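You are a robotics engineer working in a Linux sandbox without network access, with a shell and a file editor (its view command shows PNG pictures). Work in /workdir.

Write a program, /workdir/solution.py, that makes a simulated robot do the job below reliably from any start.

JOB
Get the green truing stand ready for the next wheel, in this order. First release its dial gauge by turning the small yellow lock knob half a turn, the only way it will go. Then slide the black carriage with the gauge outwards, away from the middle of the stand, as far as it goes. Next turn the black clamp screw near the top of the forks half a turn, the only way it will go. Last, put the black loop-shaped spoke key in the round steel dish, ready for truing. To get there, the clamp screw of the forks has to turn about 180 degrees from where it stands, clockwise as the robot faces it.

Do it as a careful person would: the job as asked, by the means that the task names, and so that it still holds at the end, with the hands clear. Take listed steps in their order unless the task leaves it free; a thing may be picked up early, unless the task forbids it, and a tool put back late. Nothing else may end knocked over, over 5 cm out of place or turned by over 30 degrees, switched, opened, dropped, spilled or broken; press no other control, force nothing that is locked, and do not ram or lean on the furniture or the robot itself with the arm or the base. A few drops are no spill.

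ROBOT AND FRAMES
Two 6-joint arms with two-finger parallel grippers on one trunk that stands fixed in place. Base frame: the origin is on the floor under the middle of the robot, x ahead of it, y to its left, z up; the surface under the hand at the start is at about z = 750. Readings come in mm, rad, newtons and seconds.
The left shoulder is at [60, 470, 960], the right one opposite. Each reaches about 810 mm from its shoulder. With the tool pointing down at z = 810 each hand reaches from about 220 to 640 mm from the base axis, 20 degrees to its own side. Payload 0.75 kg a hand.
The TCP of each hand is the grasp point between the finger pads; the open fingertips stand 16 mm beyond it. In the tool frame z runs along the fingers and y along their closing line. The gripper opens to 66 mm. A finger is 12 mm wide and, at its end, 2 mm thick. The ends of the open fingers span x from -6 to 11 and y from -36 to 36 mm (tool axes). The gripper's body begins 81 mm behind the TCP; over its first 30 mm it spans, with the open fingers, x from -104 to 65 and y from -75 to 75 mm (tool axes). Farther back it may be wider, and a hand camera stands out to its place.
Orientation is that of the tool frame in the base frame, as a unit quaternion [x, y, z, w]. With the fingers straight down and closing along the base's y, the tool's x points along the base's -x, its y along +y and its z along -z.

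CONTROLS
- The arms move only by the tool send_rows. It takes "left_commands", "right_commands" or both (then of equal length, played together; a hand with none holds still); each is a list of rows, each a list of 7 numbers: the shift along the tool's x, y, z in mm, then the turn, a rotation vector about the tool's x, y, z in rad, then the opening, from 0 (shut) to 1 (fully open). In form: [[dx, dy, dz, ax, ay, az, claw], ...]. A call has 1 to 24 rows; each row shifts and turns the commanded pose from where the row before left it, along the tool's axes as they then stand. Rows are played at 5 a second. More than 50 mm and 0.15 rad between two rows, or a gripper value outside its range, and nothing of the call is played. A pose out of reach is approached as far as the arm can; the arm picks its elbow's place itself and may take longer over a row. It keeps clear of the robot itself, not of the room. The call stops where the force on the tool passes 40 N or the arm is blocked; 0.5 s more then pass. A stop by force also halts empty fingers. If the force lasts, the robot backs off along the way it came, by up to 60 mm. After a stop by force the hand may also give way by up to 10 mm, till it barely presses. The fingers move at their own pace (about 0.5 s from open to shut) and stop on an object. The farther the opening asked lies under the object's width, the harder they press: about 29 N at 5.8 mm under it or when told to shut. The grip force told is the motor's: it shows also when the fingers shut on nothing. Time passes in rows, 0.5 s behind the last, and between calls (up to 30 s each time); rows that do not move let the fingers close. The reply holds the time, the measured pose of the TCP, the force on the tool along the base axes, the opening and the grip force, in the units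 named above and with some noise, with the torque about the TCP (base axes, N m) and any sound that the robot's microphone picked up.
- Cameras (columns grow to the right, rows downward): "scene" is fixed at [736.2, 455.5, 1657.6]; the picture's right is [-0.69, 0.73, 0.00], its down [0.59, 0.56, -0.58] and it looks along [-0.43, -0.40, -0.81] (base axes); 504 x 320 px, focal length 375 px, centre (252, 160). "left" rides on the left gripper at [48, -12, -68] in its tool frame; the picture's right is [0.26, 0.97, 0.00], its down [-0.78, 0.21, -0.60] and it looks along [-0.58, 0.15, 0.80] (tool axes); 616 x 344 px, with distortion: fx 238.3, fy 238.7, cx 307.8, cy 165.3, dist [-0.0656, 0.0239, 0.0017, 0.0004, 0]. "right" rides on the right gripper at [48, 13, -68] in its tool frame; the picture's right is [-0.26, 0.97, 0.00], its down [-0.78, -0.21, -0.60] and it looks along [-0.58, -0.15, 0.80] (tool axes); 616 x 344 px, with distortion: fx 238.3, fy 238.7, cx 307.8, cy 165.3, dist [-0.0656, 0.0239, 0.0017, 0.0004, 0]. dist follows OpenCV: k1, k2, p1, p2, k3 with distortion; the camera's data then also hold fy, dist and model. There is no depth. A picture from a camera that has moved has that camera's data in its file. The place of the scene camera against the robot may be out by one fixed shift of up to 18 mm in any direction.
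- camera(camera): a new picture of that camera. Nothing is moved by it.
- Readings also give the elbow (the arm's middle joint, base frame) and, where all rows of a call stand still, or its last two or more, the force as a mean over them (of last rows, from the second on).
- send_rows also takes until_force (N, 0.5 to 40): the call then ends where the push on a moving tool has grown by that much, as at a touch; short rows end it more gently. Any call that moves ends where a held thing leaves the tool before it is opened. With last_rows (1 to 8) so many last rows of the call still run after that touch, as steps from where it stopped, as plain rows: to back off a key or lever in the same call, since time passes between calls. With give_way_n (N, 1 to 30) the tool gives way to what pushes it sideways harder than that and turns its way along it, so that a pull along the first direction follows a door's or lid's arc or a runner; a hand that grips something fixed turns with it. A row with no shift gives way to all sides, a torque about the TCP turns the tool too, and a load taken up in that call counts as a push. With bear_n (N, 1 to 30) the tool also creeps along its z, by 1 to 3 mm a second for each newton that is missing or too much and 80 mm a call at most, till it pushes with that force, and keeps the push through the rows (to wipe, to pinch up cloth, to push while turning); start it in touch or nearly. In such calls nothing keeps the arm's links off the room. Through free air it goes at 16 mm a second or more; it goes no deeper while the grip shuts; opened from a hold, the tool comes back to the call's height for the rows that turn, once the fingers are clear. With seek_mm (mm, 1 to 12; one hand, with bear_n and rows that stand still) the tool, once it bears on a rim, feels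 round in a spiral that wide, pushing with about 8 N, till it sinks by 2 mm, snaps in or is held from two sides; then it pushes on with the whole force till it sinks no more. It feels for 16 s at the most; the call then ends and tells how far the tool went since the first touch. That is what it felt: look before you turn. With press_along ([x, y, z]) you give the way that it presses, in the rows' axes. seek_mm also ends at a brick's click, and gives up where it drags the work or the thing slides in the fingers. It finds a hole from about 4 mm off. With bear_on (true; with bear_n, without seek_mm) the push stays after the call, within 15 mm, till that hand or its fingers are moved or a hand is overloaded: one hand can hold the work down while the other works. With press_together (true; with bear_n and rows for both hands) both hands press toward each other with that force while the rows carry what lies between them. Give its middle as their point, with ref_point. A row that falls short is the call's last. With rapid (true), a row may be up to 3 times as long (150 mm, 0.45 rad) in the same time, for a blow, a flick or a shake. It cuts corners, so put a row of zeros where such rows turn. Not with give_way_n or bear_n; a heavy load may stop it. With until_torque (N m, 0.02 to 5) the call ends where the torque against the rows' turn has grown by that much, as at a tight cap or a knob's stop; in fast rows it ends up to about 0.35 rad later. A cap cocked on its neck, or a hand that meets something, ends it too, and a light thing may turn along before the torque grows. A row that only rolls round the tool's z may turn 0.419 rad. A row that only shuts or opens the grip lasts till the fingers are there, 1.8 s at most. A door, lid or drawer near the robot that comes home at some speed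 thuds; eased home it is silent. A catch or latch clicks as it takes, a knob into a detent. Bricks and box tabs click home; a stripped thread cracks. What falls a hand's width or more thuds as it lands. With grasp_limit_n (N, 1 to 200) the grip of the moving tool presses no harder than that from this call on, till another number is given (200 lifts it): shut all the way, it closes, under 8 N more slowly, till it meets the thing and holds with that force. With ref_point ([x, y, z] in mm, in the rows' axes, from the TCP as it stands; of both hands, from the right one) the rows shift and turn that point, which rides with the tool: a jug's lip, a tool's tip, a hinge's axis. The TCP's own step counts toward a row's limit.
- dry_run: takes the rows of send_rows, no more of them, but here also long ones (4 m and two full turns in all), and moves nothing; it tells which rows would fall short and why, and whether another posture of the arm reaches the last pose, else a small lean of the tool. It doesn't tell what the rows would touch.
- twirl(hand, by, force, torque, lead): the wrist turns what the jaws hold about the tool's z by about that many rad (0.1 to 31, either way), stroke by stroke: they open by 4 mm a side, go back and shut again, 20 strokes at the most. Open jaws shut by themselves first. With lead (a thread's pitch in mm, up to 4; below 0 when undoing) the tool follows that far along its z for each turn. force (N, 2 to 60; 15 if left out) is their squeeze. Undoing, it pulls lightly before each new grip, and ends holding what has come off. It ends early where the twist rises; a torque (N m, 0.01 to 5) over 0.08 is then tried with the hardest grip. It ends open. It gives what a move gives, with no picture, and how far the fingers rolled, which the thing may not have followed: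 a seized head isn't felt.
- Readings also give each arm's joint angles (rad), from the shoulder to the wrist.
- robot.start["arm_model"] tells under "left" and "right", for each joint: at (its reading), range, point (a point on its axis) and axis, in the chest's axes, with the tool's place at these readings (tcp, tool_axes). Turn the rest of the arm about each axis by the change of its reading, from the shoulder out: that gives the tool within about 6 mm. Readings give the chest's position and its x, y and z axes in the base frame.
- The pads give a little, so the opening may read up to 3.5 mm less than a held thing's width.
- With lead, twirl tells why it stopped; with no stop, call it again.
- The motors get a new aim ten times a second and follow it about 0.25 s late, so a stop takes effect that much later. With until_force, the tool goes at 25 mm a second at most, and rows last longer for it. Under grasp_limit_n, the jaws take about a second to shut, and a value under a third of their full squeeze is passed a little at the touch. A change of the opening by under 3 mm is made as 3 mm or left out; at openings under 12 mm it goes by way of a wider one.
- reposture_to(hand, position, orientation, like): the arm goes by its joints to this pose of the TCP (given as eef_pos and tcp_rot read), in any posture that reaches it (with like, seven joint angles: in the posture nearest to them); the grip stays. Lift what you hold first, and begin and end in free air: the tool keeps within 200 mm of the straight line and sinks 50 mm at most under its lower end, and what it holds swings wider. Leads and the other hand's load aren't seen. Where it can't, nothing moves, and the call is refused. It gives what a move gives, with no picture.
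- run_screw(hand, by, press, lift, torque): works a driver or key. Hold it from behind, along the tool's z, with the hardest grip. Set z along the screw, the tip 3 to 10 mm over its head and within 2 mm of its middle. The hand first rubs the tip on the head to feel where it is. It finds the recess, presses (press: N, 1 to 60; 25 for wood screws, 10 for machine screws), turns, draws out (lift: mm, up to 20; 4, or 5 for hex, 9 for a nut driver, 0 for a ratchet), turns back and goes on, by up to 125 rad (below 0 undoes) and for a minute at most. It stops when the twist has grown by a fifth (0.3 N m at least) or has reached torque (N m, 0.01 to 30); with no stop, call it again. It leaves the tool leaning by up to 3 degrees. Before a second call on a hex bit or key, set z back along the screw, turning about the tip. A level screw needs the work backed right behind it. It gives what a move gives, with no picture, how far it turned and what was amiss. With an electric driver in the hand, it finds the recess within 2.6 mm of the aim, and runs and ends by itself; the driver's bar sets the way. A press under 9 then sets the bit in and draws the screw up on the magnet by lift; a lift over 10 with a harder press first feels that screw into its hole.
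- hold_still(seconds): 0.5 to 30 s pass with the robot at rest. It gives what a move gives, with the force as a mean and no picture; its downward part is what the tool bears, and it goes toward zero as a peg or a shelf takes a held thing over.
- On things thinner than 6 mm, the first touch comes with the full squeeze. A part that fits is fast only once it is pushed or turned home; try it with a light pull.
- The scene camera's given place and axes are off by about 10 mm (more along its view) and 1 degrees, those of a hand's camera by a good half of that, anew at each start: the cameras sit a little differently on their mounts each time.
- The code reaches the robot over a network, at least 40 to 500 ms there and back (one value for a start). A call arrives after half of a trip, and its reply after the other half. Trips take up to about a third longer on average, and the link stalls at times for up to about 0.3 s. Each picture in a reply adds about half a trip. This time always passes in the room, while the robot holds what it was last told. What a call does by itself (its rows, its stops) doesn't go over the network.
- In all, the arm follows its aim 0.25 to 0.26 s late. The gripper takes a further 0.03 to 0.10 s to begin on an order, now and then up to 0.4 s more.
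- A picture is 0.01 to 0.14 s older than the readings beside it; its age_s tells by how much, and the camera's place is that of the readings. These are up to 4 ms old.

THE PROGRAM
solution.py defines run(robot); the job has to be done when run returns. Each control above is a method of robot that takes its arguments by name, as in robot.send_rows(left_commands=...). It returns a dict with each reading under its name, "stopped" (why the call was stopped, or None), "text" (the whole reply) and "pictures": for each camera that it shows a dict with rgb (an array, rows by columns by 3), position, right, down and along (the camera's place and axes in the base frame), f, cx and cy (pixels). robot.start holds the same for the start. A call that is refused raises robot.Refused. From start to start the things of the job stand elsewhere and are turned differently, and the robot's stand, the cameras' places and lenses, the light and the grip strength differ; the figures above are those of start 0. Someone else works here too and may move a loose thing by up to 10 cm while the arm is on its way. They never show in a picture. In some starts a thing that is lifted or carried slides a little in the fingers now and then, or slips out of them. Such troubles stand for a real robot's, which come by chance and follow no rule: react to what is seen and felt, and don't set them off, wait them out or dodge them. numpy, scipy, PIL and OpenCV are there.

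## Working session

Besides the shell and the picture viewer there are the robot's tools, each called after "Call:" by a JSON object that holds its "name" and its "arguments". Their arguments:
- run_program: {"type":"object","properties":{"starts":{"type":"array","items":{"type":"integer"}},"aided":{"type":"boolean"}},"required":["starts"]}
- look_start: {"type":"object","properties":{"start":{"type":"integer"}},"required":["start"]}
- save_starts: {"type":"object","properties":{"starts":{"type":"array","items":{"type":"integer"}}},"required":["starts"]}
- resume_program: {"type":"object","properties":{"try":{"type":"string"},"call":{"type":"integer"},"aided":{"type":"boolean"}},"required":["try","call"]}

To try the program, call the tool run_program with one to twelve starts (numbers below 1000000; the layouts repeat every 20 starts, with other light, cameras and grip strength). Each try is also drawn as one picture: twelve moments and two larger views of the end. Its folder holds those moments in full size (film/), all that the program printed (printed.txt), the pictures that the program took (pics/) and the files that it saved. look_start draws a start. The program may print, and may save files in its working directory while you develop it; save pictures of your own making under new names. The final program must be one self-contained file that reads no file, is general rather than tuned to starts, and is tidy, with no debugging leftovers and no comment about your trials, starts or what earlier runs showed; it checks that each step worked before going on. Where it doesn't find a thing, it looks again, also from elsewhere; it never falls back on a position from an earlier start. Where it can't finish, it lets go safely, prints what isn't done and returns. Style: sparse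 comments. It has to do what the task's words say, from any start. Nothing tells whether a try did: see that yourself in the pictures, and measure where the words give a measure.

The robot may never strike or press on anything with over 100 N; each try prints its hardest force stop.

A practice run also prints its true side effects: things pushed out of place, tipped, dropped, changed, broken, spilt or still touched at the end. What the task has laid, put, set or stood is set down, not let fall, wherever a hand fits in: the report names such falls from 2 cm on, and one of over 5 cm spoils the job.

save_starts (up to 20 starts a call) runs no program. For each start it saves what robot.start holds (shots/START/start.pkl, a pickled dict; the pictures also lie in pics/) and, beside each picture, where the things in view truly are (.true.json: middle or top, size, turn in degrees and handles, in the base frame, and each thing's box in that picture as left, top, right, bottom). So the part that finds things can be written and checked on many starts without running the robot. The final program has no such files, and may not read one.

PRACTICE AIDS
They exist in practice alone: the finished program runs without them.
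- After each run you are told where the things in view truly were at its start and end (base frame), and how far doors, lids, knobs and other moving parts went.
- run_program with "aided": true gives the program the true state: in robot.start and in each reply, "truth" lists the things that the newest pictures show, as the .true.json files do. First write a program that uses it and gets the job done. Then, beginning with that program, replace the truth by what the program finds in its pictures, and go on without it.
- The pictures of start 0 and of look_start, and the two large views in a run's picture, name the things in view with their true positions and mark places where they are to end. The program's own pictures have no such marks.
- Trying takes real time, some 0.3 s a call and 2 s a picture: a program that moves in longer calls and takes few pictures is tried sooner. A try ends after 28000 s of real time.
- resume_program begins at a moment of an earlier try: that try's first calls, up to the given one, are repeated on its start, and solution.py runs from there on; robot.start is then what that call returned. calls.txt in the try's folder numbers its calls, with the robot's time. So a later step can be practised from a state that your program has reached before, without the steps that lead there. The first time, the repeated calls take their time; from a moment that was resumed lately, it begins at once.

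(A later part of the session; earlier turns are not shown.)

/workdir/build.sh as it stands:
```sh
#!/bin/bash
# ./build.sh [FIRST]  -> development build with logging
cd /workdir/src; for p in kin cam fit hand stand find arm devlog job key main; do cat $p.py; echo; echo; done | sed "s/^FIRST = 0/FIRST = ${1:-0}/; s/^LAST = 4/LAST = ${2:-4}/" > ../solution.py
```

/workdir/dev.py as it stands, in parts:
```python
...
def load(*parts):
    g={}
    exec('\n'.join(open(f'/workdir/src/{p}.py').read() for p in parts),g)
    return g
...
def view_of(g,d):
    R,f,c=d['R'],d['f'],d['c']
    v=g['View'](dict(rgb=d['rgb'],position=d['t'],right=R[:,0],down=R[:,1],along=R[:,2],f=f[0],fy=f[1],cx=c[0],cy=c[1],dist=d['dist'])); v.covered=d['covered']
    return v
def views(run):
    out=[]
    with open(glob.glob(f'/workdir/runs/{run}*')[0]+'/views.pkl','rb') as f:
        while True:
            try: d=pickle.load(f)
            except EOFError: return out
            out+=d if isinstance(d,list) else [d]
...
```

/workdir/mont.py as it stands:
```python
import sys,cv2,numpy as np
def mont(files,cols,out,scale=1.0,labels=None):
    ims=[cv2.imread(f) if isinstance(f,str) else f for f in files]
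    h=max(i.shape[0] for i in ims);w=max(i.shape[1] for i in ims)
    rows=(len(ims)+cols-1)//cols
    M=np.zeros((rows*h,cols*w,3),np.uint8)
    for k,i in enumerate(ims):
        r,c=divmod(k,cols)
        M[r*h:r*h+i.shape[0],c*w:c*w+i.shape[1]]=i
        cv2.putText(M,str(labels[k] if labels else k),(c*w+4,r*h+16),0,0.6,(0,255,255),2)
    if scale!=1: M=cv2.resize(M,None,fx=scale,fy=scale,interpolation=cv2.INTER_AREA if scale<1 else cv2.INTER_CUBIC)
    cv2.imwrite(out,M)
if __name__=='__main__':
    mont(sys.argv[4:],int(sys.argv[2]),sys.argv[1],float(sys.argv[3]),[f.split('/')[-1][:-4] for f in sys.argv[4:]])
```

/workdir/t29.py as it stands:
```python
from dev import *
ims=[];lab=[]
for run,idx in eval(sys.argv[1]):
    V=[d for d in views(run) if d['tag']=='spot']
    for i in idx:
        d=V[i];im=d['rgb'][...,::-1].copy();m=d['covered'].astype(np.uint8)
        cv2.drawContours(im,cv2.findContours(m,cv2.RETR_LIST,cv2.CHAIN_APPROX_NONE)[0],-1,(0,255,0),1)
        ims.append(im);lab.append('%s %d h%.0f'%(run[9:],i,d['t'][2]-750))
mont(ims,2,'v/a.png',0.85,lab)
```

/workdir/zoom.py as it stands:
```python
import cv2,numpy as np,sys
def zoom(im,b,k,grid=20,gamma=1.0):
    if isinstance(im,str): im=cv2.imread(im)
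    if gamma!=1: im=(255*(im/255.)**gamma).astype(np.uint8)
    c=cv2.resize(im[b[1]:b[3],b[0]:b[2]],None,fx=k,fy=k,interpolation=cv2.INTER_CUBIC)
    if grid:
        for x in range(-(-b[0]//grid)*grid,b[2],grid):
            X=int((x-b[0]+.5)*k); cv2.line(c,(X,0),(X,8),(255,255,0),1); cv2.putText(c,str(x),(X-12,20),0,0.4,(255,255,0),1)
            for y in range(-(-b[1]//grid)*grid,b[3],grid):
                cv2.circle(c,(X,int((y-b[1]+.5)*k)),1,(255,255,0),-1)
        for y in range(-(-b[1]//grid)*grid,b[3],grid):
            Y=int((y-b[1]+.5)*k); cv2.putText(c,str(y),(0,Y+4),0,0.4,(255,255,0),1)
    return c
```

Call:
{"name": "run_program", "arguments": {"starts": [158,312,9], "aided": true}}

```text
start 158: the program ran to its end; ended at 106 s after 61 calls; force stops 0; side effects: none; picture: runs/019_start158/film.png
truly, at the start (base frame, mm): lock knob of the gauge middle [481.0, 8.0, 781.0], turned to 180.0 degrees (shut 0.0, open 180.0); gauge carriage middle [481.0, -27.0, 837.0], slid to 0.0 (shut 0.0, open 40.0); clamp screw of the forks middle [445.0, -150.0, 940.0], turned to 0.0 degrees (shut 0.0, open 1080.0); spoke key middle [294.0, 78.0, 754.0], turned -154.0 degrees; steel parts dish middle [601.0, 258.0, 771.0], turned -26.0 degrees; moving fork middle [487.0, -150.0, 954.0], slid to 0.0 (shut 0.0, open 7.0); truing stand middle [550.0, -115.0, 879.0], turned 180.0 degrees
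truly, at the end (base frame, mm): lock knob of the gauge middle [481.0, 8.0, 781.0], turned to 180.0 degrees (shut 0.0, open 180.0); gauge carriage middle [481.0, -27.0, 837.0], slid to 0.0 (shut 0.0, open 40.0); clamp screw of the forks middle [445.0, -150.0, 940.0], turned to 0.0 degrees (shut 0.0, open 1080.0); spoke key middle [601.0, 258.0, 768.0], turned -174.0 degrees; steel parts dish middle [601.0, 258.0, 771.0], turned -26.0 degrees; moving fork middle [487.0, -150.0, 954.0], slid to 0.0 (shut 0.0, open 7.0); truing stand middle [550.0, -115.0, 879.0], turned 180.0 degrees
truly, parts that move: lock knob of the gauge turns from 0 (shut) to 180 (open) degrees: 180 at the start, 180 to 180 on the way, 180 at the end; gauge carriage slides from 0 (shut) to 40 (open) mm: 0 at the start, 0 to 0 on the way, 0 at the end; clamp screw of the forks turns from 0 (shut) to 1080 (open) degrees: 0 at the start, 0 to 0 on the way, 0 at the end; moving fork slides from 0 (shut) to 7 (open) mm: 0 at the start, 0 to 0 on the way, 0 at the end; gauge needle turns from -5 (shut) to 600 (open) degrees: -0 at the start, -0 to -0 on the way, -0 at the end; gauge plunger slides from 0 (shut) to 8 (open) mm: -0 at the start, -0 to -0 on the way, -0 at the end

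start 312: the program ran to its end; ended at 90 s after 57 calls; force stops 0; side effects: none; picture: runs/019_start312/film.png
truly, at the start (base frame, mm): lock knob of the gauge middle [431.0, -42.0, 781.0], turned to 180.0 degrees (shut 0.0, open 180.0); gauge carriage middle [431.0, -77.0, 837.0], slid to 0.0 (shut 0.0, open 40.0); clamp screw of the forks middle [395.0, -200.0, 940.0], turned to 0.0 degrees (shut 0.0, open 1080.0); spoke key middle [372.0, 136.0, 754.0], turned 87.0 degrees; steel parts dish middle [588.0, 177.0, 771.0], turned 108.0 degrees; moving fork middle [437.0, -200.0, 954.0], slid to 0.0 (shut 0.0, open 7.0); gauge needle middle [431.0, -68.0, 867.0], turned to -0.0 degrees (shut -5.0, open 600.0); gauge plunger middle [483.0, -79.0, 863.0], slid to -0.0 (shut 0.0, open 8.0); truing stand middle [500.0, -165.0, 879.0], turned 180.0 degrees
truly, at the end (base frame, mm): lock knob of the gauge middle [431.0, -42.0, 781.0], turned to 180.0 degrees (shut 0.0, open 180.0); gauge carriage middle [431.0, -77.0, 837.0], slid to 0.0 (shut 0.0, open 40.0); clamp screw of the forks middle [395.0, -200.0, 940.0], turned to 0.0 degrees (shut 0.0, open 1080.0); spoke key middle [582.0, 179.0, 768.0], turned 114.0 degrees; steel parts dish middle [588.0, 177.0, 771.0], turned 108.0 degrees; moving fork middle [437.0, -200.0, 954.0], slid to 0.0 (shut 0.0, open 7.0); truing stand middle [500.0, -165.0, 879.0], turned 180.0 degrees
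truly, parts that move: lock knob of the gauge turns from 0 (shut) to 180 (open) degrees: 180 at the start, 180 to 180 on the way, 180 at the end; gauge carriage slides from 0 (shut) to 40 (open) mm: 0 at the start, 0 to 0 on the way, 0 at the end; clamp screw of the forks turns from 0 (shut) to 1080 (open) degrees: 0 at the start, 0 to 0 on the way, 0 at the end; moving fork slides from 0 (shut) to 7 (open) mm: 0 at the start, 0 to 0 on the way, 0 at the end; gauge needle turns from -5 (shut) to 600 (open) degrees: -0 at the start, -0 to -0 on the way, -0 at the end; gauge plunger slides from 0 (shut) to 8 (open) mm: -0 at the start, -0 to -0 on the way, -0 at the end

start 9: the program ran to its end; ended at 94 s after 63 calls; force stops 0; side effects: none; picture: runs/019_start9/film.png
truly, at the start (base frame, mm): lock knob of the gauge middle [431.0, 8.0, 781.0], turned to 180.0 degrees (shut 0.0, open 180.0); gauge carriage middle [431.0, -27.0, 837.0], slid to 0.0 (shut 0.0, open 40.0); clamp screw of the forks middle [395.0, -150.0, 940.0], turned to 0.0 degrees (shut 0.0, open 1080.0); spoke key middle [235.0, 120.0, 754.0], turned 28.0 degrees; steel parts dish middle [480.0, 295.0, 771.0], turned 107.0 degrees; moving fork middle [437.0, -150.0, 954.0], slid to 0.0 (shut 0.0, open 7.0); gauge needle middle [431.0, -18.0, 867.0], turned to -0.0 degrees (shut -5.0, open 600.0); gauge plunger middle [483.0, -29.0, 863.0], slid to -0.0 (shut 0.0, open 8.0); truing stand middle [500.0, -115.0, 879.0], turned 180.0 degrees
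truly, at the end (base frame, mm): lock knob of the gauge middle [431.0, 8.0, 781.0], turned to 180.0 degrees (shut 0.0, open 180.0); gauge carriage middle [431.0, -27.0, 837.0], slid to 0.0 (shut 0.0, open 40.0); clamp screw of the forks middle [395.0, -150.0, 940.0], turned to 0.0 degrees (shut 0.0, open 1080.0); spoke key middle [477.0, 296.0, 768.0], turned -18.0 degrees; steel parts dish middle [480.0, 295.0, 771.0], turned 107.0 degrees; moving fork middle [437.0, -150.0, 954.0], slid to 0.0 (shut 0.0, open 7.0); truing stand middle [500.0, -115.0, 879.0], turned 180.0 degrees
truly, parts that move: lock knob of the gauge turns from 0 (shut) to 180 (open) degrees: 180 at the start, 180 to 180 on the way, 180 at the end; gauge carriage slides from 0 (shut) to 40 (open) mm: 0 at the start, 0 to 0 on the way, 0 at the end; clamp screw of the forks turns from 0 (shut) to 1080 (open) degrees: 0 at the start, 0 to 0 on the way, 0 at the end; moving fork slides from 0 (shut) to 7 (open) mm: 0 at the start, 0 to 0 on the way, 0 at the end; gauge needle turns from -5 (shut) to 600 (open) degrees: -0 at the start, -0 to -0 on the way, -0 at the end; gauge plunger slides from 0 (shut) to 8 (open) mm: -0 at the start, -0 to -0 on the way, -0 at the end
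```

```bash
cd /workdir && ./build.sh
```

```text
(no output)
```

Call:
{"name": "run_program", "arguments": {"starts": [43,48,51,54,62,65], "aided": true}}

```text
start 43: the program ran to its end; ended at 442 s after 249 calls; force stops 1, the hardest at 40 N; side effects: none; picture: runs/020_start43/film.png
truly, at the start (base frame, mm): lock knob of the gauge middle [431.0, 58.0, 781.0], turned to 180.0 degrees (shut 0.0, open 180.0); gauge carriage middle [431.0, 23.0, 837.0], slid to 0.0 (shut 0.0, open 40.0); clamp screw of the forks middle [395.0, -100.0, 940.0], turned to 0.0 degrees (shut 0.0, open 1080.0); spoke key middle [328.0, 281.0, 754.0], turned 39.0 degrees; steel parts dish middle [475.0, 224.0, 771.0], turned -67.0 degrees; moving fork middle [437.0, -100.0, 954.0], slid to 0.0 (shut 0.0, open 7.0); gauge plunger middle [483.0, 21.0, 863.0], slid to -0.0 (shut 0.0, open 8.0); truing stand middle [500.0, -65.0, 879.0], turned -180.0 degrees
truly, at the end (base frame, mm): lock knob of the gauge middle [391.0, 58.0, 781.0], turned to 0.0 degrees (shut 0.0, open 180.0); gauge carriage middle [391.0, 23.0, 837.0], slid to 40.0 (shut 0.0, open 40.0); clamp screw of the forks middle [395.0, -100.0, 940.0], turned to 180.4 degrees (shut 0.0, open 1080.0); spoke key middle [475.0, 225.0, 768.0], turned 1.0 degrees; steel parts dish middle [475.0, 224.0, 771.0], turned -67.0 degrees; moving fork middle [438.0, -100.0, 954.0], slid to 1.2 (shut 0.0, open 7.0); gauge plunger middle [443.0, 22.0, 863.0], slid to -0.0 (shut 0.0, open 8.0); truing stand middle [500.0, -65.0, 879.0], turned 180.0 degrees; spoke 2 anticlockwise of the valve hole middle [627.0, -517.0, 862.0], turned to -0.0 degrees (shut 0.0, open 25.0); spoke 4 anticlockwise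 of the valve hole middle [628.0, -532.0, 867.0], turned to -0.0 degrees (shut 0.0, open 25.0); spoke 28 anticlockwise of the valve hole middle [653.0, -460.0, 846.0], turned to -0.0 degrees (shut 0.0, open 25.0); spoke 1 anticlockwise of the valve hole middle [633.0, -481.0, 825.0], turned to -0.0 degrees (shut 0.0, open 25.0); spoke 27 anticlockwise of the valve hole middle [643.0, -468.0, 822.0], turned to -0.0 degrees (shut 0.0, open 25.0)
truly, parts that move: lock knob of the gauge turns from 0 (shut) to 180 (open) degrees: 180 at the start, -0 to 180 on the way, 0 at the end; gauge carriage slides from 0 (shut) to 40 (open) mm: 0 at the start, 0 to 40 on the way, 40 at the end; clamp screw of the forks turns from 0 (shut) to 1080 (open) degrees: 0 at the start, 0 to 180.4 on the way, 180.4 at the end; moving fork slides from 0 (shut) to 7 (open) mm: 0 at the start, 0 to 1.2 on the way, 1.2 at the end; gauge plunger slides from 0 (shut) to 8 (open) mm: -0 at the start, -0 to -0 on the way, -0 at the end; spoke 2 anticlockwise of the valve hole turns from 0 (shut) to 25 (open) degrees: -0 at the start, -0 to -0 on the way, -0 at the end; spoke 4 anticlockwise of the valve hole turns from 0 (shut) to 25 (open) degrees: -0 at the start, -0 to -0 on the way, -0 at the end; spoke 28 anticlockwise of the valve hole turns from 0 (shut) to 25 (open) degrees: -0 at the start, -0 to -0 on the way, -0 at the end

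start 48: the program ran to its end; ended at 649 s after 423 calls; force stops 3, the hardest at 44 N; side effects: none; picture: runs/020_start48/film.png
truly, at the start (base frame, mm): lock knob of the gauge middle [431.0, 58.0, 781.0], turned to 180.0 degrees (shut 0.0, open 180.0); gauge carriage middle [431.0, 23.0, 837.0], slid to 0.0 (shut 0.0, open 40.0); clamp screw of the forks middle [395.0, -100.0, 940.0], turned to 0.0 degrees (shut 0.0, open 1080.0); spoke key middle [303.0, 152.0, 754.0], turned -70.0 degrees; steel parts dish middle [546.0, 216.0, 771.0], turned -144.0 degrees; moving fork middle [437.0, -100.0, 954.0], slid to 0.0 (shut 0.0, open 7.0); gauge plunger middle [483.0, 21.0, 863.0], slid to -0.0 (shut 0.0, open 8.0); truing stand middle [500.0, -65.0, 879.0], turned -180.0 degrees
truly, at the end (base frame, mm): lock knob of the gauge middle [391.0, 58.0, 781.0], turned to 0.0 degrees (shut 0.0, open 180.0); gauge carriage middle [391.0, 23.0, 837.0], slid to 40.0 (shut 0.0, open 40.0); clamp screw of the forks middle [395.0, -100.0, 940.0], turned to 181.7 degrees (shut 0.0, open 1080.0); spoke key middle [293.0, 143.0, 754.0], turned -79.0 degrees; steel parts dish middle [630.0, 191.0, 771.0], turned -146.0 degrees; moving fork middle [438.0, -100.0, 954.0], slid to 1.2 (shut 0.0, open 7.0); gauge plunger middle [443.0, 22.0, 863.0], slid to -0.0 (shut 0.0, open 8.0); truing stand middle [500.0, -65.0, 879.0], turned 180.0 degrees; spoke 2 anticlockwise of the valve hole middle [627.0, -517.0, 862.0], turned to -0.0 degrees (shut 0.0, open 25.0); spoke 4 anticlockwise of the valve hole middle [628.0, -532.0, 867.0], turned to -0.0 degrees (shut 0.0, open 25.0); spoke 28 anticlockwise of the valve hole middle [653.0, -460.0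, 846.0], turned to -0.0 degrees (shut 0.0, open 25.0)
truly, parts that move: lock knob of the gauge turns from 0 (shut) to 180 (open) degrees: 180 at the start, -0 to 180 on the way, 0 at the end; gauge carriage slides from 0 (shut) to 40 (open) mm: 0 at the start, 0 to 40 on the way, 40 at the end; clamp screw of the forks turns from 0 (shut) to 1080 (open) degrees: 0 at the start, 0 to 181.7 on the way, 181.7 at the end; moving fork slides from 0 (shut) to 7 (open) mm: 0 at the start, 0 to 1.2 on the way, 1.2 at the end; gauge plunger slides from 0 (shut) to 8 (open) mm: -0 at the start, -0 to -0 on the way, -0 at the end; spoke 2 anticlockwise of the valve hole turns from 0 (shut) to 25 (open) degrees: -0 at the start, -0 to -0 on the way, -0 at the end; spoke 4 anticlockwise of the valve hole turns from 0 (shut) to 25 (open) degrees: -0 at the start, -0 to -0 on the way, -0 at the end; gauge needle turns from -5 (shut) to 600 (open) degrees: -0 at the start, -0 to -0 on the way, -0 at the end
Stopped, as the steel dish was not found. Not done: put the spoke key in the dish.

start 51: the program ran to its end; ended at 403 s after 255 calls; force stops 1, the hardest at 40 N; side effects: none; picture: runs/020_start51/film.png
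truly, at the start (base frame, mm): lock knob of the gauge middle [431.0, -42.0, 781.0], turned to 180.0 degrees (shut 0.0, open 180.0); gauge carriage middle [431.0, -77.0, 837.0], slid to 0.0 (shut 0.0, open 40.0); clamp screw of the forks middle [395.0, -200.0, 940.0], turned to 0.0 degrees (shut 0.0, open 1080.0); spoke key middle [335.0, 78.0, 754.0], turned 135.0 degrees; steel parts dish middle [530.0, 117.0, 771.0], turned -172.0 degrees; moving fork middle [437.0, -200.0, 954.0], slid to 0.0 (shut 0.0, open 7.0); truing stand middle [500.0, -165.0, 879.0], turned -180.0 degrees
truly, at the end (base frame, mm): lock knob of the gauge middle [391.0, -42.0, 781.0], turned to 0.0 degrees (shut 0.0, open 180.0); gauge carriage middle [391.0, -77.0, 837.0], slid to 40.0 (shut 0.0, open 40.0); clamp screw of the forks middle [395.0, -200.0, 940.0], turned to 180.2 degrees (shut 0.0, open 1080.0); spoke key middle [527.0, 121.0, 768.0], turned 146.0 degrees; steel parts dish middle [530.0, 117.0, 771.0], turned -172.0 degrees; moving fork middle [438.0, -200.0, 954.0], slid to 1.2 (shut 0.0, open 7.0); truing stand middle [500.0, -165.0, 879.0], turned 180.0 degrees
truly, parts that move: lock knob of the gauge turns from 0 (shut) to 180 (open) degrees: 180 at the start, -0 to 180 on the way, 0 at the end; gauge carriage slides from 0 (shut) to 40 (open) mm: 0 at the start, 0 to 40 on the way, 40 at the end; clamp screw of the forks turns from 0 (shut) to 1080 (open) degrees: 0 at the start, 0 to 180.2 on the way, 180.2 at the end; moving fork slides from 0 (shut) to 7 (open) mm: 0 at the start, 0 to 1.2 on the way, 1.2 at the end; gauge needle turns from -5 (shut) to 600 (open) degrees: -0 at the start, -0 to -0 on the way, -0 at the end; gauge plunger slides from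 0 (shut) to 8 (open) mm: -0 at the start, -0 to -0 on the way, -0 at the end

start 54: the program ran to its end; ended at 391 s after 255 calls; force stops 1, the hardest at 40 N; side effects: none; picture: runs/020_start54/film.png
truly, at the start (base frame, mm): lock knob of the gauge middle [481.0, 8.0, 781.0], turned to 180.0 degrees (shut 0.0, open 180.0); gauge carriage middle [481.0, -27.0, 837.0], slid to 0.0 (shut 0.0, open 40.0); clamp screw of the forks middle [445.0, -150.0, 940.0], turned to 0.0 degrees (shut 0.0, open 1080.0); spoke key middle [350.0, 237.0, 754.0], turned -70.0 degrees; steel parts dish middle [609.0, 288.0, 771.0], turned 93.0 degrees; moving fork middle [487.0, -150.0, 954.0], slid to 0.0 (shut 0.0, open 7.0); gauge plunger middle [533.0, -29.0, 863.0], slid to -0.0 (shut 0.0, open 8.0); truing stand middle [550.0, -115.0, 879.0], turned 180.0 degrees
truly, at the end (base frame, mm): lock knob of the gauge middle [442.0, 8.0, 781.0], turned to 0.0 degrees (shut 0.0, open 180.0); gauge carriage middle [442.0, -27.0, 837.0], slid to 39.5 (shut 0.0, open 40.0); clamp screw of the forks middle [445.0, -150.0, 940.0], turned to 181.3 degrees (shut 0.0, open 1080.0); spoke key middle [606.0, 289.0, 768.0], turned -47.0 degrees; steel parts dish middle [609.0, 288.0, 771.0], turned 93.0 degrees; moving fork middle [488.0, -150.0, 954.0], slid to 1.2 (shut 0.0, open 7.0); truing stand middle [550.0, -115.0, 879.0], turned 180.0 degrees
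truly, parts that move: lock knob of the gauge turns from 0 (shut) to 180 (open) degrees: 180 at the start, -0 to 180 on the way, 0 at the end; gauge carriage slides from 0 (shut) to 40 (open) mm: 0 at the start, 0 to 39.5 on the way, 39.5 at the end; clamp screw of the forks turns from 0 (shut) to 1080 (open) degrees: 0 at the start, 0 to 181.3 on the way, 181.3 at the end; moving fork slides from 0 (shut) to 7 (open) mm: 0 at the start, 0 to 1.2 on the way, 1.2 at the end; gauge plunger slides from 0 (shut) to 8 (open) mm: -0 at the start, -0 to -0 on the way, -0 at the end; gauge needle turns from -5 (shut) to 600 (open) degrees: -0 at the start, -0 to -0 on the way, -0 at the end

start 62: the program ran to its end; ended at 345 s after 187 calls; force stops 0; side effects: none; picture: runs/020_start62/film.png
truly, at the start (base frame, mm): lock knob of the gauge middle [431.0, 58.0, 781.0], turned to 180.0 degrees (shut 0.0, open 180.0); gauge carriage middle [431.0, 23.0, 837.0], slid to 0.0 (shut 0.0, open 40.0); clamp screw of the forks middle [395.0, -100.0, 940.0], turned to 0.0 degrees (shut 0.0, open 1080.0); spoke key middle [262.0, 229.0, 754.0], turned 26.0 degrees; steel parts dish middle [562.0, 280.0, 771.0], turned -26.0 degrees; moving fork middle [437.0, -100.0, 954.0], slid to 0.0 (shut 0.0, open 7.0); truing stand middle [500.0, -65.0, 879.0], turned 180.0 degrees
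truly, at the end (base frame, mm): lock knob of the gauge middle [391.0, 58.0, 781.0], turned to 0.0 degrees (shut 0.0, open 180.0); gauge carriage middle [391.0, 23.0, 837.0], slid to 40.0 (shut 0.0, open 40.0); clamp screw of the forks middle [395.0, -100.0, 940.0], turned to 0.0 degrees (shut 0.0, open 1080.0); spoke key middle [262.0, 229.0, 754.0], turned 26.0 degrees; steel parts dish middle [562.0, 280.0, 771.0], turned -26.0 degrees; moving fork middle [437.0, -100.0, 954.0], slid to 0.0 (shut 0.0, open 7.0); gauge needle middle [391.0, 32.0, 867.0], turned to -0.0 degrees (shut -5.0, open 600.0); gauge plunger middle [443.0, 21.0, 863.0], slid to -0.0 (shut 0.0, open 8.0); truing stand middle [500.0, -65.0, 879.0], turned 180.0 degrees; spoke 2 anticlockwise of the valve hole middle [627.0, -517.0, 862.0], turned to -0.0 degrees (shut 0.0, open 25.0); spoke 4 anticlockwise of the valve hole middle [628.0, -533.0, 867.0], turned to -0.0 degrees (shut 0.0, open 25.0); spoke 28 anticlockwise of the valve hole middle [653.0, -461.0, 846.0], turned to -0.0 degrees (shut 0.0, open 25.0)
truly, parts that move: lock knob of the gauge turns from 0 (shut) to 180 (open) degrees: 180 at the start, -0 to 180 on the way, 0 at the end; gauge carriage slides from 0 (shut) to 40 (open) mm: 0 at the start, 0 to 40 on the way, 40 at the end; clamp screw of the forks turns from 0 (shut) to 1080 (open) degrees: 0 at the start, 0 to 0 on the way, 0 at the end; moving fork slides from 0 (shut) to 7 (open) mm: 0 at the start, 0 to 0 on the way, 0 at the end; spoke 28 anticlockwise of the valve hole turns from 0 (shut) to 25 (open) degrees: -0 at the start, -0 to -0 on the way, -0 at the end; gauge needle turns from -5 (shut) to 600 (open) degrees: -0 at the start, -0 to -0 on the way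, -0 at the end; gauge plunger slides from 0 (shut) to 8 (open) mm: -0 at the start, -0 to -0 on the way, -0 at the end; spoke 4 anticlockwise of the valve hole turns from 0 (shut) to 25 (open) degrees: -0 at the start, -0 to -0 on the way, -0 at the end
Stopped, as the right arm was stopped on its way. Not done: turn the clamp screw half a turn; put the spoke key in the dish.

start 65: the program ran to its end; ended at 453 s after 295 calls; force stops 0; side effects: none; picture: runs/020_start65/film.png
truly, at the start (base frame, mm): lock knob of the gauge middle [431.0, -42.0, 781.0], turned to 180.0 degrees (shut 0.0, open 180.0); gauge carriage middle [431.0, -77.0, 837.0], slid to 0.0 (shut 0.0, open 40.0); clamp screw of the forks middle [395.0, -200.0, 940.0], turned to 0.0 degrees (shut 0.0, open 1080.0); spoke key middle [238.0, 87.0, 754.0], turned -142.0 degrees; steel parts dish middle [476.0, 256.0, 771.0], turned 126.0 degrees; moving fork middle [437.0, -200.0, 954.0], slid to 0.0 (shut 0.0, open 7.0); gauge plunger middle [483.0, -79.0, 863.0], slid to -0.0 (shut 0.0, open 8.0); truing stand middle [500.0, -165.0, 879.0], turned 180.0 degrees
truly, at the end (base frame, mm): lock knob of the gauge middle [391.0, -42.0, 781.0], turned to 0.0 degrees (shut 0.0, open 180.0); gauge carriage middle [391.0, -77.0, 837.0], slid to 40.0 (shut 0.0, open 40.0); clamp screw of the forks middle [395.0, -200.0, 940.0], turned to 181.3 degrees (shut 0.0, open 1080.0); spoke key middle [479.0, 255.0, 768.0], turned -148.0 degrees; steel parts dish middle [475.0, 257.0, 771.0], turned 126.0 degrees; moving fork middle [438.0, -200.0, 954.0], slid to 1.2 (shut 0.0, open 7.0); truing stand middle [500.0, -165.0, 879.0], turned 180.0 degrees
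truly, parts that move: lock knob of the gauge turns from 0 (shut) to 180 (open) degrees: 180 at the start, -0 to 180 on the way, 0 at the end; gauge carriage slides from 0 (shut) to 40 (open) mm: 0 at the start, 0 to 40 on the way, 40 at the end; clamp screw of the forks turns from 0 (shut) to 1080 (open) degrees: 0 at the start, 0 to 181.3 on the way, 181.3 at the end; moving fork slides from 0 (shut) to 7 (open) mm: 0 at the start, 0 to 1.2 on the way, 1.2 at the end; gauge plunger slides from 0 (shut) to 8 (open) mm: -0 at the start, -0 to -0 on the way, -0 at the end; gauge needle turns from -5 (shut) to 600 (open) degrees: -0 at the start, -0 to -0 on the way, -0 at the end
```

```bash
cd /workdir; sed -n '/== turn the clamp/,$p' runs/020_start62/log.txt | cut -c1-260 | grep -v '^ *[~^]' | head -50; echo; grep -h STOP runs/020_start{43,48,51,54,65}/log.txt | cut -c1-200
```

```text
== turn the clamp screw half a turn
right STOP None ["row 16 (row 16: the arm would meet the robot's body; short by 0.0 mm and 0.105 rad)"] [-2.6 -7.3  4.2]
SETBACK Traceback (most recent call last):
  File "solution.py", line 1397, in run
    step(hand, stand)
  File "solution.py", line 1089, in turn_screw
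    hand.move(*[stand.to_base(*pose) for pose in route], width=24, rest=2)
  File "solution.py", line 751, in move
    raise Failed(f"the {self.name} arm was stopped on its way")
<run_path>.Failed: the right arm was stopped on its way

right STOP None ["row 1 (row 1: the arm would meet the robot's body; short by 21.0 mm and 0.0 rad)"] [-0.3 -4.   3.9]
  parked [-2.2 -1.7  6.4] [ 0.  0.  0.  0.  0. -0. -0.] 299.5
== turn the clamp screw half a turn
right STOP None ["row 16 (row 16: the arm would meet the robot's body; short by 1.0 mm and 0.122 rad)"] [-1.8 -5.8  3. ]
SETBACK Traceback (most recent call last):
  File "solution.py", line 1397, in run
    step(hand, stand)
  File "solution.py", line 1089, in turn_screw
    hand.move(*[stand.to_base(*pose) for pose in route], width=24, rest=2)
  File "solution.py", line 751, in move
    raise Failed(f"the {self.name} arm was stopped on its way")
<run_path>.Failed: the right arm was stopped on its way

right STOP None ["row 1 (row 1: the arm would meet the robot's body; short by 20.0 mm and 0.0 rad)"] [-0.2 -4.1  3.1]
  parked [-3.2 -0.5  5.4] [-0.  0.  0. -0.  0. -0. -0.] 322.1
== turn the clamp screw half a turn
right STOP None ["row 16 (row 16: the arm would meet the robot's body; short by 1.0 mm and 0.122 rad)"] [ -1.2 -11.3   4.7]
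SETBACK Traceback (most recent call last):
  File "solution.py", line 1397, in run
    step(hand, stand)
  File "solution.py", line 1089, in turn_screw
    hand.move(*[stand.to_base(*pose) for pose in route], width=24, rest=2)
  File "solution.py", line 751, in move
    raise Failed(f"the {self.name} arm was stopped on its way")
<run_path>.Failed: the right arm was stopped on its way

right STOP None ["row 1 (row 1: the arm would meet the robot's body; short by 20.0 mm and 0.0 rad)"] [-0.6 -5.8  4. ]
  parked [-2.2 -1.6  5.4] [ 0.  0.  0.  0.  0. -0. -0.] 344.8

left STOP stopped in row 2 (left hand): the force on the tool passed its limit at 40 N (the readings are from after the stop); the commanded pose is now the measured one [] [-1.2 -0.8  8. ]
left STOP stopped in row 2 (left hand): the force on the tool passed its limit at 40 N (the readings are from after the stop); the commanded pose is now the measured one [] [ 0.3 -0.2  2.8]
left STOP stopped in row 2 (left hand): the force on the tool passed its limit at 44 N (the readings are from after the stop); the commanded pose is now the measured one [] [0.2 0.2 2.3]
left STOP stopped in row 2 (left hand): the force on the tool passed its limit at 40 N (the readings are from after the stop); the commanded pose is now the measured one [] [0.1 0.7 3.7]
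left STOP stopped in row 2 (left hand): the force on the tool passed its limit at 40 N (the readings are from after the stop); the commanded pose is now the measured one [] [ 0.1 -0.4  2.9]
left STOP None ['row 13 (row 13: the arm is stretched; short by 24.0 mm and 0.0 rad)'] [-12.5   9.3  -4.4]
left STOP stopped in row 2 (left hand): the force on the tool passed its limit at 40 N (the readings are from after the stop); the commanded pose is now the measured one [] [ 0.7 -0.6  5.2]
left STOP None ['row 13 (row 13: the arm is stretched; short by 10.0 mm and 0.0 rad)'] [-13.3   2.9  -4.8]
```

```bash
cd /workdir && sed -n '/== put the spoke/,$p' runs/020_start48/log.txt | cut -c1-150 | grep -v '^ *[~^]' | head -150
```

```text
== put the spoke key in the dish
  look at [624. 170. 750.]
    spot Dish 0.94 0.78 [627.3 193.8 750. ] -0 [-0.7  0.6 -6.4] [0.7 0.8 0. ]
    in dish [(0.36, 85), (0.35, 92)]
  look at [292. 130. 750.]
    spot Key 0.85 0.59 [301.5 149.7 750. ] -68 [-0.7  0.7 -5.8] [0.7 0.7 0. ]
pick (array([ -6. , -18.3,   0. ]), 0.0, 20) -14.98570535607719
    spot Key 0.86 0.53 [301.7 151.9 750. ] -68 [-0.6  0.6 -4.9] [0.6 0.6 0. ]
    spot Key 0.73 0.48 [302.1 151.6 750. ] -68 [-0.4  0.5 -4.3] [0.4 0.4 0. ]
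  down [-1.1  1.5  3.5] lag [ 0 -1  1] F [ 4 -2  6] 7 w 24.4
  down [-2.2  2.1 -1.5] lag [ 2 -3  1] F [-5  9 11] 15 w 24.4
  down [-1.8  2.3 -1.7] lag [ 5 -5 -2] F [-14  21  23] 34 w 25.0
left STOP stopped in row 2 (left hand): the force on the tool passed its limit at 40 N (the readings are from after the stop); the commanded pose is n
  down [-1.9  2.3 -1.7] lag [0 0 0] F [0 0 3] 3 w 24.8
  shut lag [0 0 0] F [-3  2  1] 4 w 4.8
  lifted [ 0.7 -0.6 16.9] lag [ 4 -4 11] F [  0  -3 -11] 12 w 4.8
  carried [281.4 156.8 811.5] lag [ 4 -5 11] F [  0   0 -11] 11 w 4.8
  carried [281.5 165.5 808. ] lag [0 0 4] F [ 6 -9 -5] 12 w 4.8
  carried [332.9 171.  809.4] lag [ 3 -1 -2] F [-10   8   3] 13 w 4.8
  carried [391.2 171.2 809.7] lag [ 2 -1 -2] F [-11   8   1] 14 w 4.8
  carried [445.9 175.7 810. ] lag [ 3 -1 -2] F [-14   9   2] 16 w 4.8
  carried [500.1 178.  808.9] lag [ 3  0 -1] F [-14   9   2] 17 w 4.8
  carried [555.1 179.9 809. ] lag [ 3  0 -1] F [-18  11   2] 21 w 4.8
  carried [609.6 183.9 808.7] lag [3 0 1] F [-22  11   1] 25 w 4.8
    not spotted
  look at [627.3 193.8 750. ]
    not spotted
  look at [330. 113. 750.]
    not spotted
  look at [330. 300. 750.]
    not spotted
  look at [290. 130. 750.]
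    not spotted
  look at [450. 180. 750.]
    not spotted
  look at [570. 200. 750.]
    spot Dish 0.76 0.59 [628.7 192.5 750. ] 0 [-0.2  0.2 -7.4] [0.1 0.2 0. ]
    not spotted
  look at [540. 350. 750.]
    spot Dish 0.60 0.58 [633.7 198.7 750. ] -0 [-0.7  0.5 -7.2] [0.4 0.6 0. ]
    not spotted
  look at [420. 430. 750.]
    not spotted
  look at [250.  20. 750.]
    not spotted
  down [ 0.1 -0.4  5.9] lag [-2  1 -1] F [ 5 -5  2] 7 w 4.8
  down [ 0.4 -1.6  5.2] lag [-3  2 -5] F [ 2 -1  6] 6 w 4.8
  down [ 0.4 -0.2  2.6] lag [-1  3 -4] F [-3  2  5] 6 w 4.8
  down [ 0.8  1.4 -0.1] lag [ 1  0 -3] F [-5  5  7] 10 w 4.8
  down [-0.1  0.1 -2.7] lag [ 0 -2 -3] F [-6  8  6] 12 w 4.8
  down [ 0.8 -1.4 -3.8] lag [ 1 -1 -4] F [-7  8  9] 14 w 4.8
  down [ 1.9 -2.3 -4.6] lag [-4  6 -8] F [ 1 -2  9] 10 w 4.8
  down [ 1.8 -2.4 -4.6] lag [ -6   9 -11] F [ 4 -5 10] 12 w 4.8
SETBACK Traceback (most recent call last):
  File "solution.py", line 1397, in run
    step(hand, stand)
  File "solution.py", line 1355, in put_key_in_dish
    lay_key(hand, stand, dish, grasp)
  File "solution.py", line 1325, in lay_key
    seen = spot(hand, stand, dishes_in, dish.origin, 120) or search(hand, stand, dishes_in, dish.origin)
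  File "solution.py", line 1223, in search
    raise Failed(f"the {'spoke key' if finder is keys_in else 'steel dish'} was not found")
<run_path>.Failed: the steel dish was not found

  parked [ 0.3 -0.3  4.9] [-0.  0.  0.  0.  0. -0. -0.] 420.6
== put the spoke key in the dish
  look at [621. 158. 750.]
    spot Dish 0.93 0.77 [626.8 193.7 750. ] -0 [-0.7  0.7 -6.3] [ 0.7  0.8 -0. ]
    in dish [(0.35, 77), (0.35, 86)]
  look at [288. 128. 750.]
    spot Key 0.87 0.59 [297.7 147.2 750. ] -74 [-0.7  0.7 -5.8] [0.7 0.7 0. ]
pick (array([ -6. , -18.3,   0. ]), 0.0, 20) -20.003102126852077
    spot Key 0.82 0.49 [298.9 149.8 750. ] -70 [-0.5  0.7 -4.6] [0.7 0.5 0. ]
    spot Key 0.78 0.48 [298.8 149.4 750. ] -69 [-0.3  0.6 -4.6] [0.6 0.3 0. ]
  down [-2.   2.3  1.1] lag [-1  0  0] F [ 3 -2  7] 8 w 24.0
  down [-3.   3.3 -2.1] lag [ 2 -4 -1] F [-7 12 18] 23 w 23.8
left STOP stopped in row 2 (left hand): the force on the tool passed its limit at 44 N (the readings are from after the stop); the commanded pose is n
  down [-2.1  2.2 -1.9] lag [0 0 0] F [0 0 2] 2 w 23.6
  shut lag [0 0 0] F [0 0 1] 1 w 4.8
  lifted [ 0.8  0.1 17.3] lag [ 4 -5 10] F [ -1  -2 -12] 12 w 4.8
  carried [277.9 155.3 811.5] lag [ 4 -5 11] F [ -1   0 -12] 12 w 4.8
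  carried [281.4 163.1 810.5] lag [ 3 -3  6] F [-3  2 -6] 7 w 4.8
  carried [335.7 167.1 811.1] lag [ 3 -1 -2] F [-10   8   3] 13 w 4.8
  carried [390.2 170.5 809.1] lag [ 3 -1 -1] F [-10   8   3] 13 w 4.8
  carried [445.5 172.  809.6] lag [ 3  0 -1] F [-12   9   1] 15 w 4.8
  carried [499.2 176.7 809.3] lag [ 3  2 -2] F [-15   8   1] 17 w 4.8
  carried [553.  179.4 808. ] lag [3 2 0] F [-18  10   1] 20 w 4.8
  carried [608.4 182.  808.8] lag [3 3 1] F [-23  11   2] 25 w 4.8
    not spotted
  look at [626.8 193.7 750. ]
    not spotted
  look at [333. 110. 750.]
    not spotted
  look at [330. 300. 750.]
    not spotted
  look at [290. 130. 750.]
    not spotted
  look at [450. 180. 750.]
    not spotted
  look at [570. 200. 750.]
    spot Dish 0.75 0.60 [628.9 192.  750. ] -0 [-0.2  0.1 -7.4] [0.1 0.2 0. ]
    not spotted
  look at [540. 350. 750.]
    spot Dish 0.60 0.58 [634.2 198.2 750. ] -0 [-0.9  0.7 -5.1] [0.6 0.7 0. ]
    not spotted
  look at [420. 430. 750.]
    not spotted
  look at [250.  20. 750.]
    not spotted
  down [0.3 0.  4.9] lag [-2  1 -2] F [ 5 -4  2] 7 w 4.8
  down [-0.1 -1.3  4.8] lag [-1  0 -4] F [-2  4  6] 8 w 4.8
  down [0.9 1.1 0.6] lag [ 0  0 -3] F [-8  7  6] 12 w 4.8
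  down [ 0.3 -0.2 -1.2] lag [ 0 -1 -3] F [-6  8 10] 14 w 4.8
  down [ 0.8 -1.6 -2. ] lag [-1  1 -5] F [-2  6  9] 11 w 4.8
  down [ 0.3 -1.2 -2.6] lag [-3  4 -8] F [-3  5 10] 11 w 4.8
  down [ 0.7 -1.8 -2.6] lag [ -4   6 -10] F [-3  6 16] 17 w 4.8
SETBACK Traceback (most recent call last):
  File "solution.py", line 1397, in run
    step(hand, stand)
  File "solution.py", line 1355, in put_key_in_dish
    lay_key(hand, stand, dish, grasp)
  File "solution.py", line 1325, in lay_key
    seen = spot(hand, stand, dishes_in, dish.origin, 120) or search(hand, stand, dishes_in, dish.origin)
  File "solution.py", line 1223, in search
    raise Failed(f"the {'spoke key' if finder is keys_in else 'steel dish'} was not found")
<run_path>.Failed: the steel dish was not found

  parked [-2.1  0.9  4.5] [-0.  0.  0.  0.  0. -0. -0.] 535.3
== put the spoke key in the dish
  look at [624. 167. 750.]
    spot Dish 0.94 0.79 [627.5 194.1 750. ] -0 [-0.7  0.6 -6.7] [0.7 0.7 0. ]
    in dish [(0.37, 86), (0.36, 77)]
  look at [284. 124. 750.]
    spot Key 0.86 0.61 [293.3 144.3 750. ] -76 [-0.6  0.7 -6.3] [0.7 0.6 0. ]
pick (array([ -6. , -18.3,   0. ]), 0.0, 20) -21.3843687237678
    spot Key 0.85 0.52 [294.6 147.  750. ] -76 [-0.4  0.6 -4.8] [0.5 0.3 0. ]
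    spot Key 0.77 0.51 [294.6 146.6 750. ] -79 [-0.2  0.5 -4. ] [0.5 0.1 0. ]
  down [-1.6  1.2  4.8] lag [0 0 0] F [ 3 -2  5] 6 w 24.4
  down [-1.6  1.9 -1.4] lag [ 0 -1  1] F [2 1 4] 5 w 24.4
  down [-1.2  1.4 -2. ] lag [ 1 -2 -4] F [-4 13 24] 28 w 23.6
left STOP stopped in row 2 (left hand): the force on the tool passed its limit at 40 N (the readings are from after the stop); the commanded pose is n
  down [-1.2  1.7 -1.9] lag [0 0 0] F [0 1 4] 4 w 23.6
  shut lag [0 0 0] F [-2  3  0] 4 w 4.8
  lifted [ 1.  -1.3 18.2] lag [ 3 -3  9] F [  4  -6 -12] 14 w 4.8
  carried [275.4 153.5 812. ] lag [ 4 -4 11] F [ -1   0 -12] 12 w 4.8
  carried [277.1 162.5 810.6] lag [ 3 -3  6] F [-3  2 -7] 8 w 4.8
  carried [332.2 166.5 811.9] lag [ 2 -1 -3] F [-11   9   3] 14 w 4.8
  carried [388.4 169.9 809.9] lag [ 2 -1 -3] F [-11   8   2] 14 w 4.8
  carried [442.2 173.6 808.5] lag [ 3 -1 -2] F [-13   9   3] 16 w 4.8
  carried [499.2 175.7 809.9] lag [ 2  0 -3] F [-15  10   2] 18 w 4.8
```

```bash
cd /workdir && python t29.py "[('020_start48',(4,5,10,11,12,13))]" && cat > t40.py <<'E'
from dev import *
g=load('kin','cam','fit','hand','stand','find')
g['log']=lambda *a,**k:None
V=[d for d in views('020_start48') if d['tag']=='spot']
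for i in (4,5,10,11,12,13):
    d=V[i];v=view_of(g,d)
    out=[]
    for k in g['dishes_in'](v,d['near'],130):
        o=k.origin.copy();t,R,sc=g['fit_thing'](v,k,np.array([1.5,1.5,6.]),5.)
        out.append((round(float(k.score),2),o[:2].round(),round(sc,2)))
    print(i,d['t'].round(),out)
E
python t40.py
```

```text
4 [547. 197. 868.] [(0.51, array([600., 215.]), np.float64(0.03)), (0.4, array([612.,  50.]), np.float64(0.18)), (0.39, array([648., 320.]), np.float64(0.06))]
5 [469. 253. 953.] [(0.71, array([630., 215.]), np.float64(0.17)), (0.48, array([618., 392.]), np.float64(0.04)), (0.41, array([561.,  50.]), np.float64(0.12))]
10 [476. 233. 981.] [(0.76, array([627., 203.]), np.float64(0.59)), (0.46, array([558.,  50.]), np.float64(0.08)), (0.44, array([720., 326.]), np.float64(0.06))]
11 [470. 254. 953.] [(0.69, array([626., 214.]), np.float64(0.17)), (0.47, array([620., 394.]), np.float64(0.06)), (0.41, array([557.,  55.]), np.float64(0.12))]
12 [498. 346. 988.] [(0.64, array([630., 200.]), np.float64(0.57)), (0.6, array([648., 383.]), np.float64(0.1)), (0.45, array([552., 455.]), np.float64(0.04))]
13 [476. 259. 954.] [(0.67, array([625., 214.]), np.float64(0.13)), (0.45, array([622., 400.]), np.float64(0.03)), (0.39, array([556.,  55.]), np.float64(0.14))]
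```

View /workdir/v/a.png

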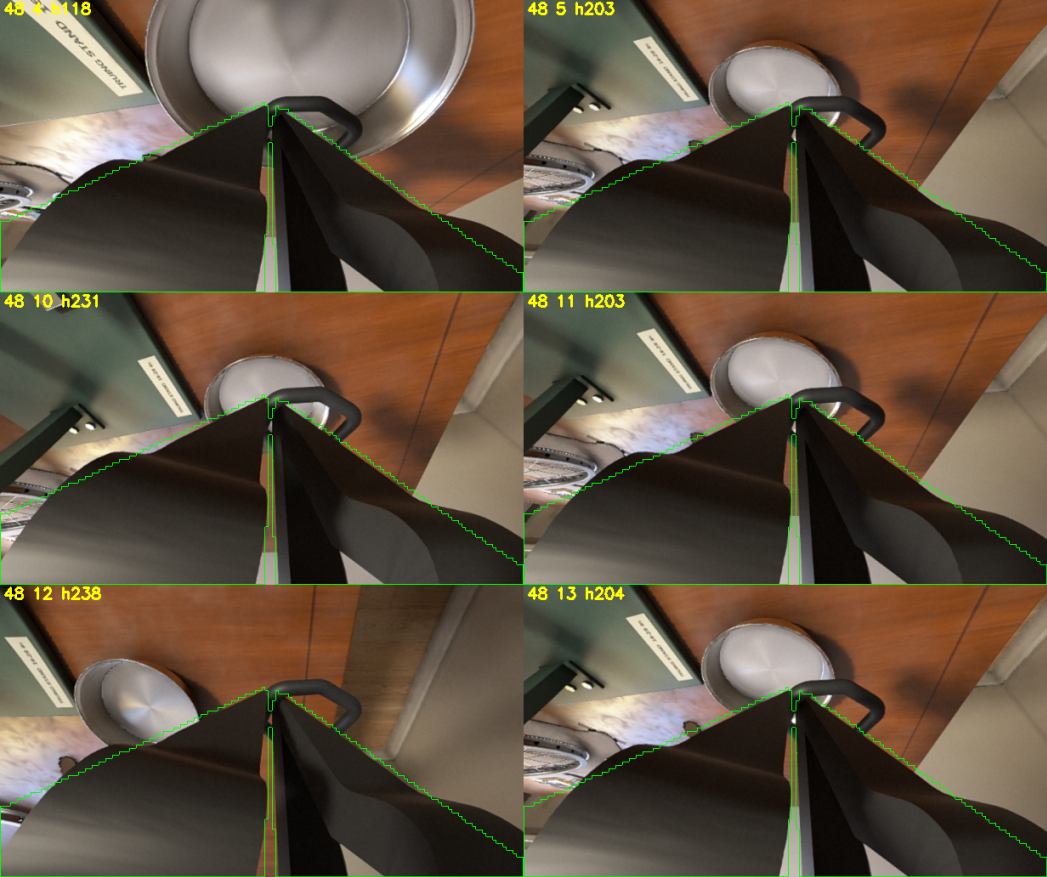

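```bash
cd /workdir && cat > t41.py <<'E'
from dev import *
def dish_views():
    A=[]
    for r in sorted(glob.glob('runs/01[5-9]*')+glob.glob('runs/02*')):
        run=os.path.basename(r)
        if not os.path.exists(r+'/views.pkl') or run in('017_start158','017_start312'): continue
        V=[(run,i,d) for i,d in enumerate([d for d in views(run) if d['tag']=='spot']) if 'dishes_in' in d['finder'] and 'steel parts dish' in d['truth']]
        A+=V[:15]
    return A
if __name__=='__main__':
    A=dish_views();print(len(A));pickle.dump(A,open('dishviews.pkl','wb'))
    g=load('kin','cam','fit','hand','stand','find')
    ims=[];lab=[]
    for run,i,d in A:
        if d['t'][2]<900 and len(ims)<12:
            ims.append(d['rgb'][:200,100:600,::-1].copy());lab.append('%s %d h%.0f'%(run[9:],i,d['t'][2]-750))
    mont(ims,3,'v/a.png',0.75,lab)
E
python t41.py
```

```text
74
```

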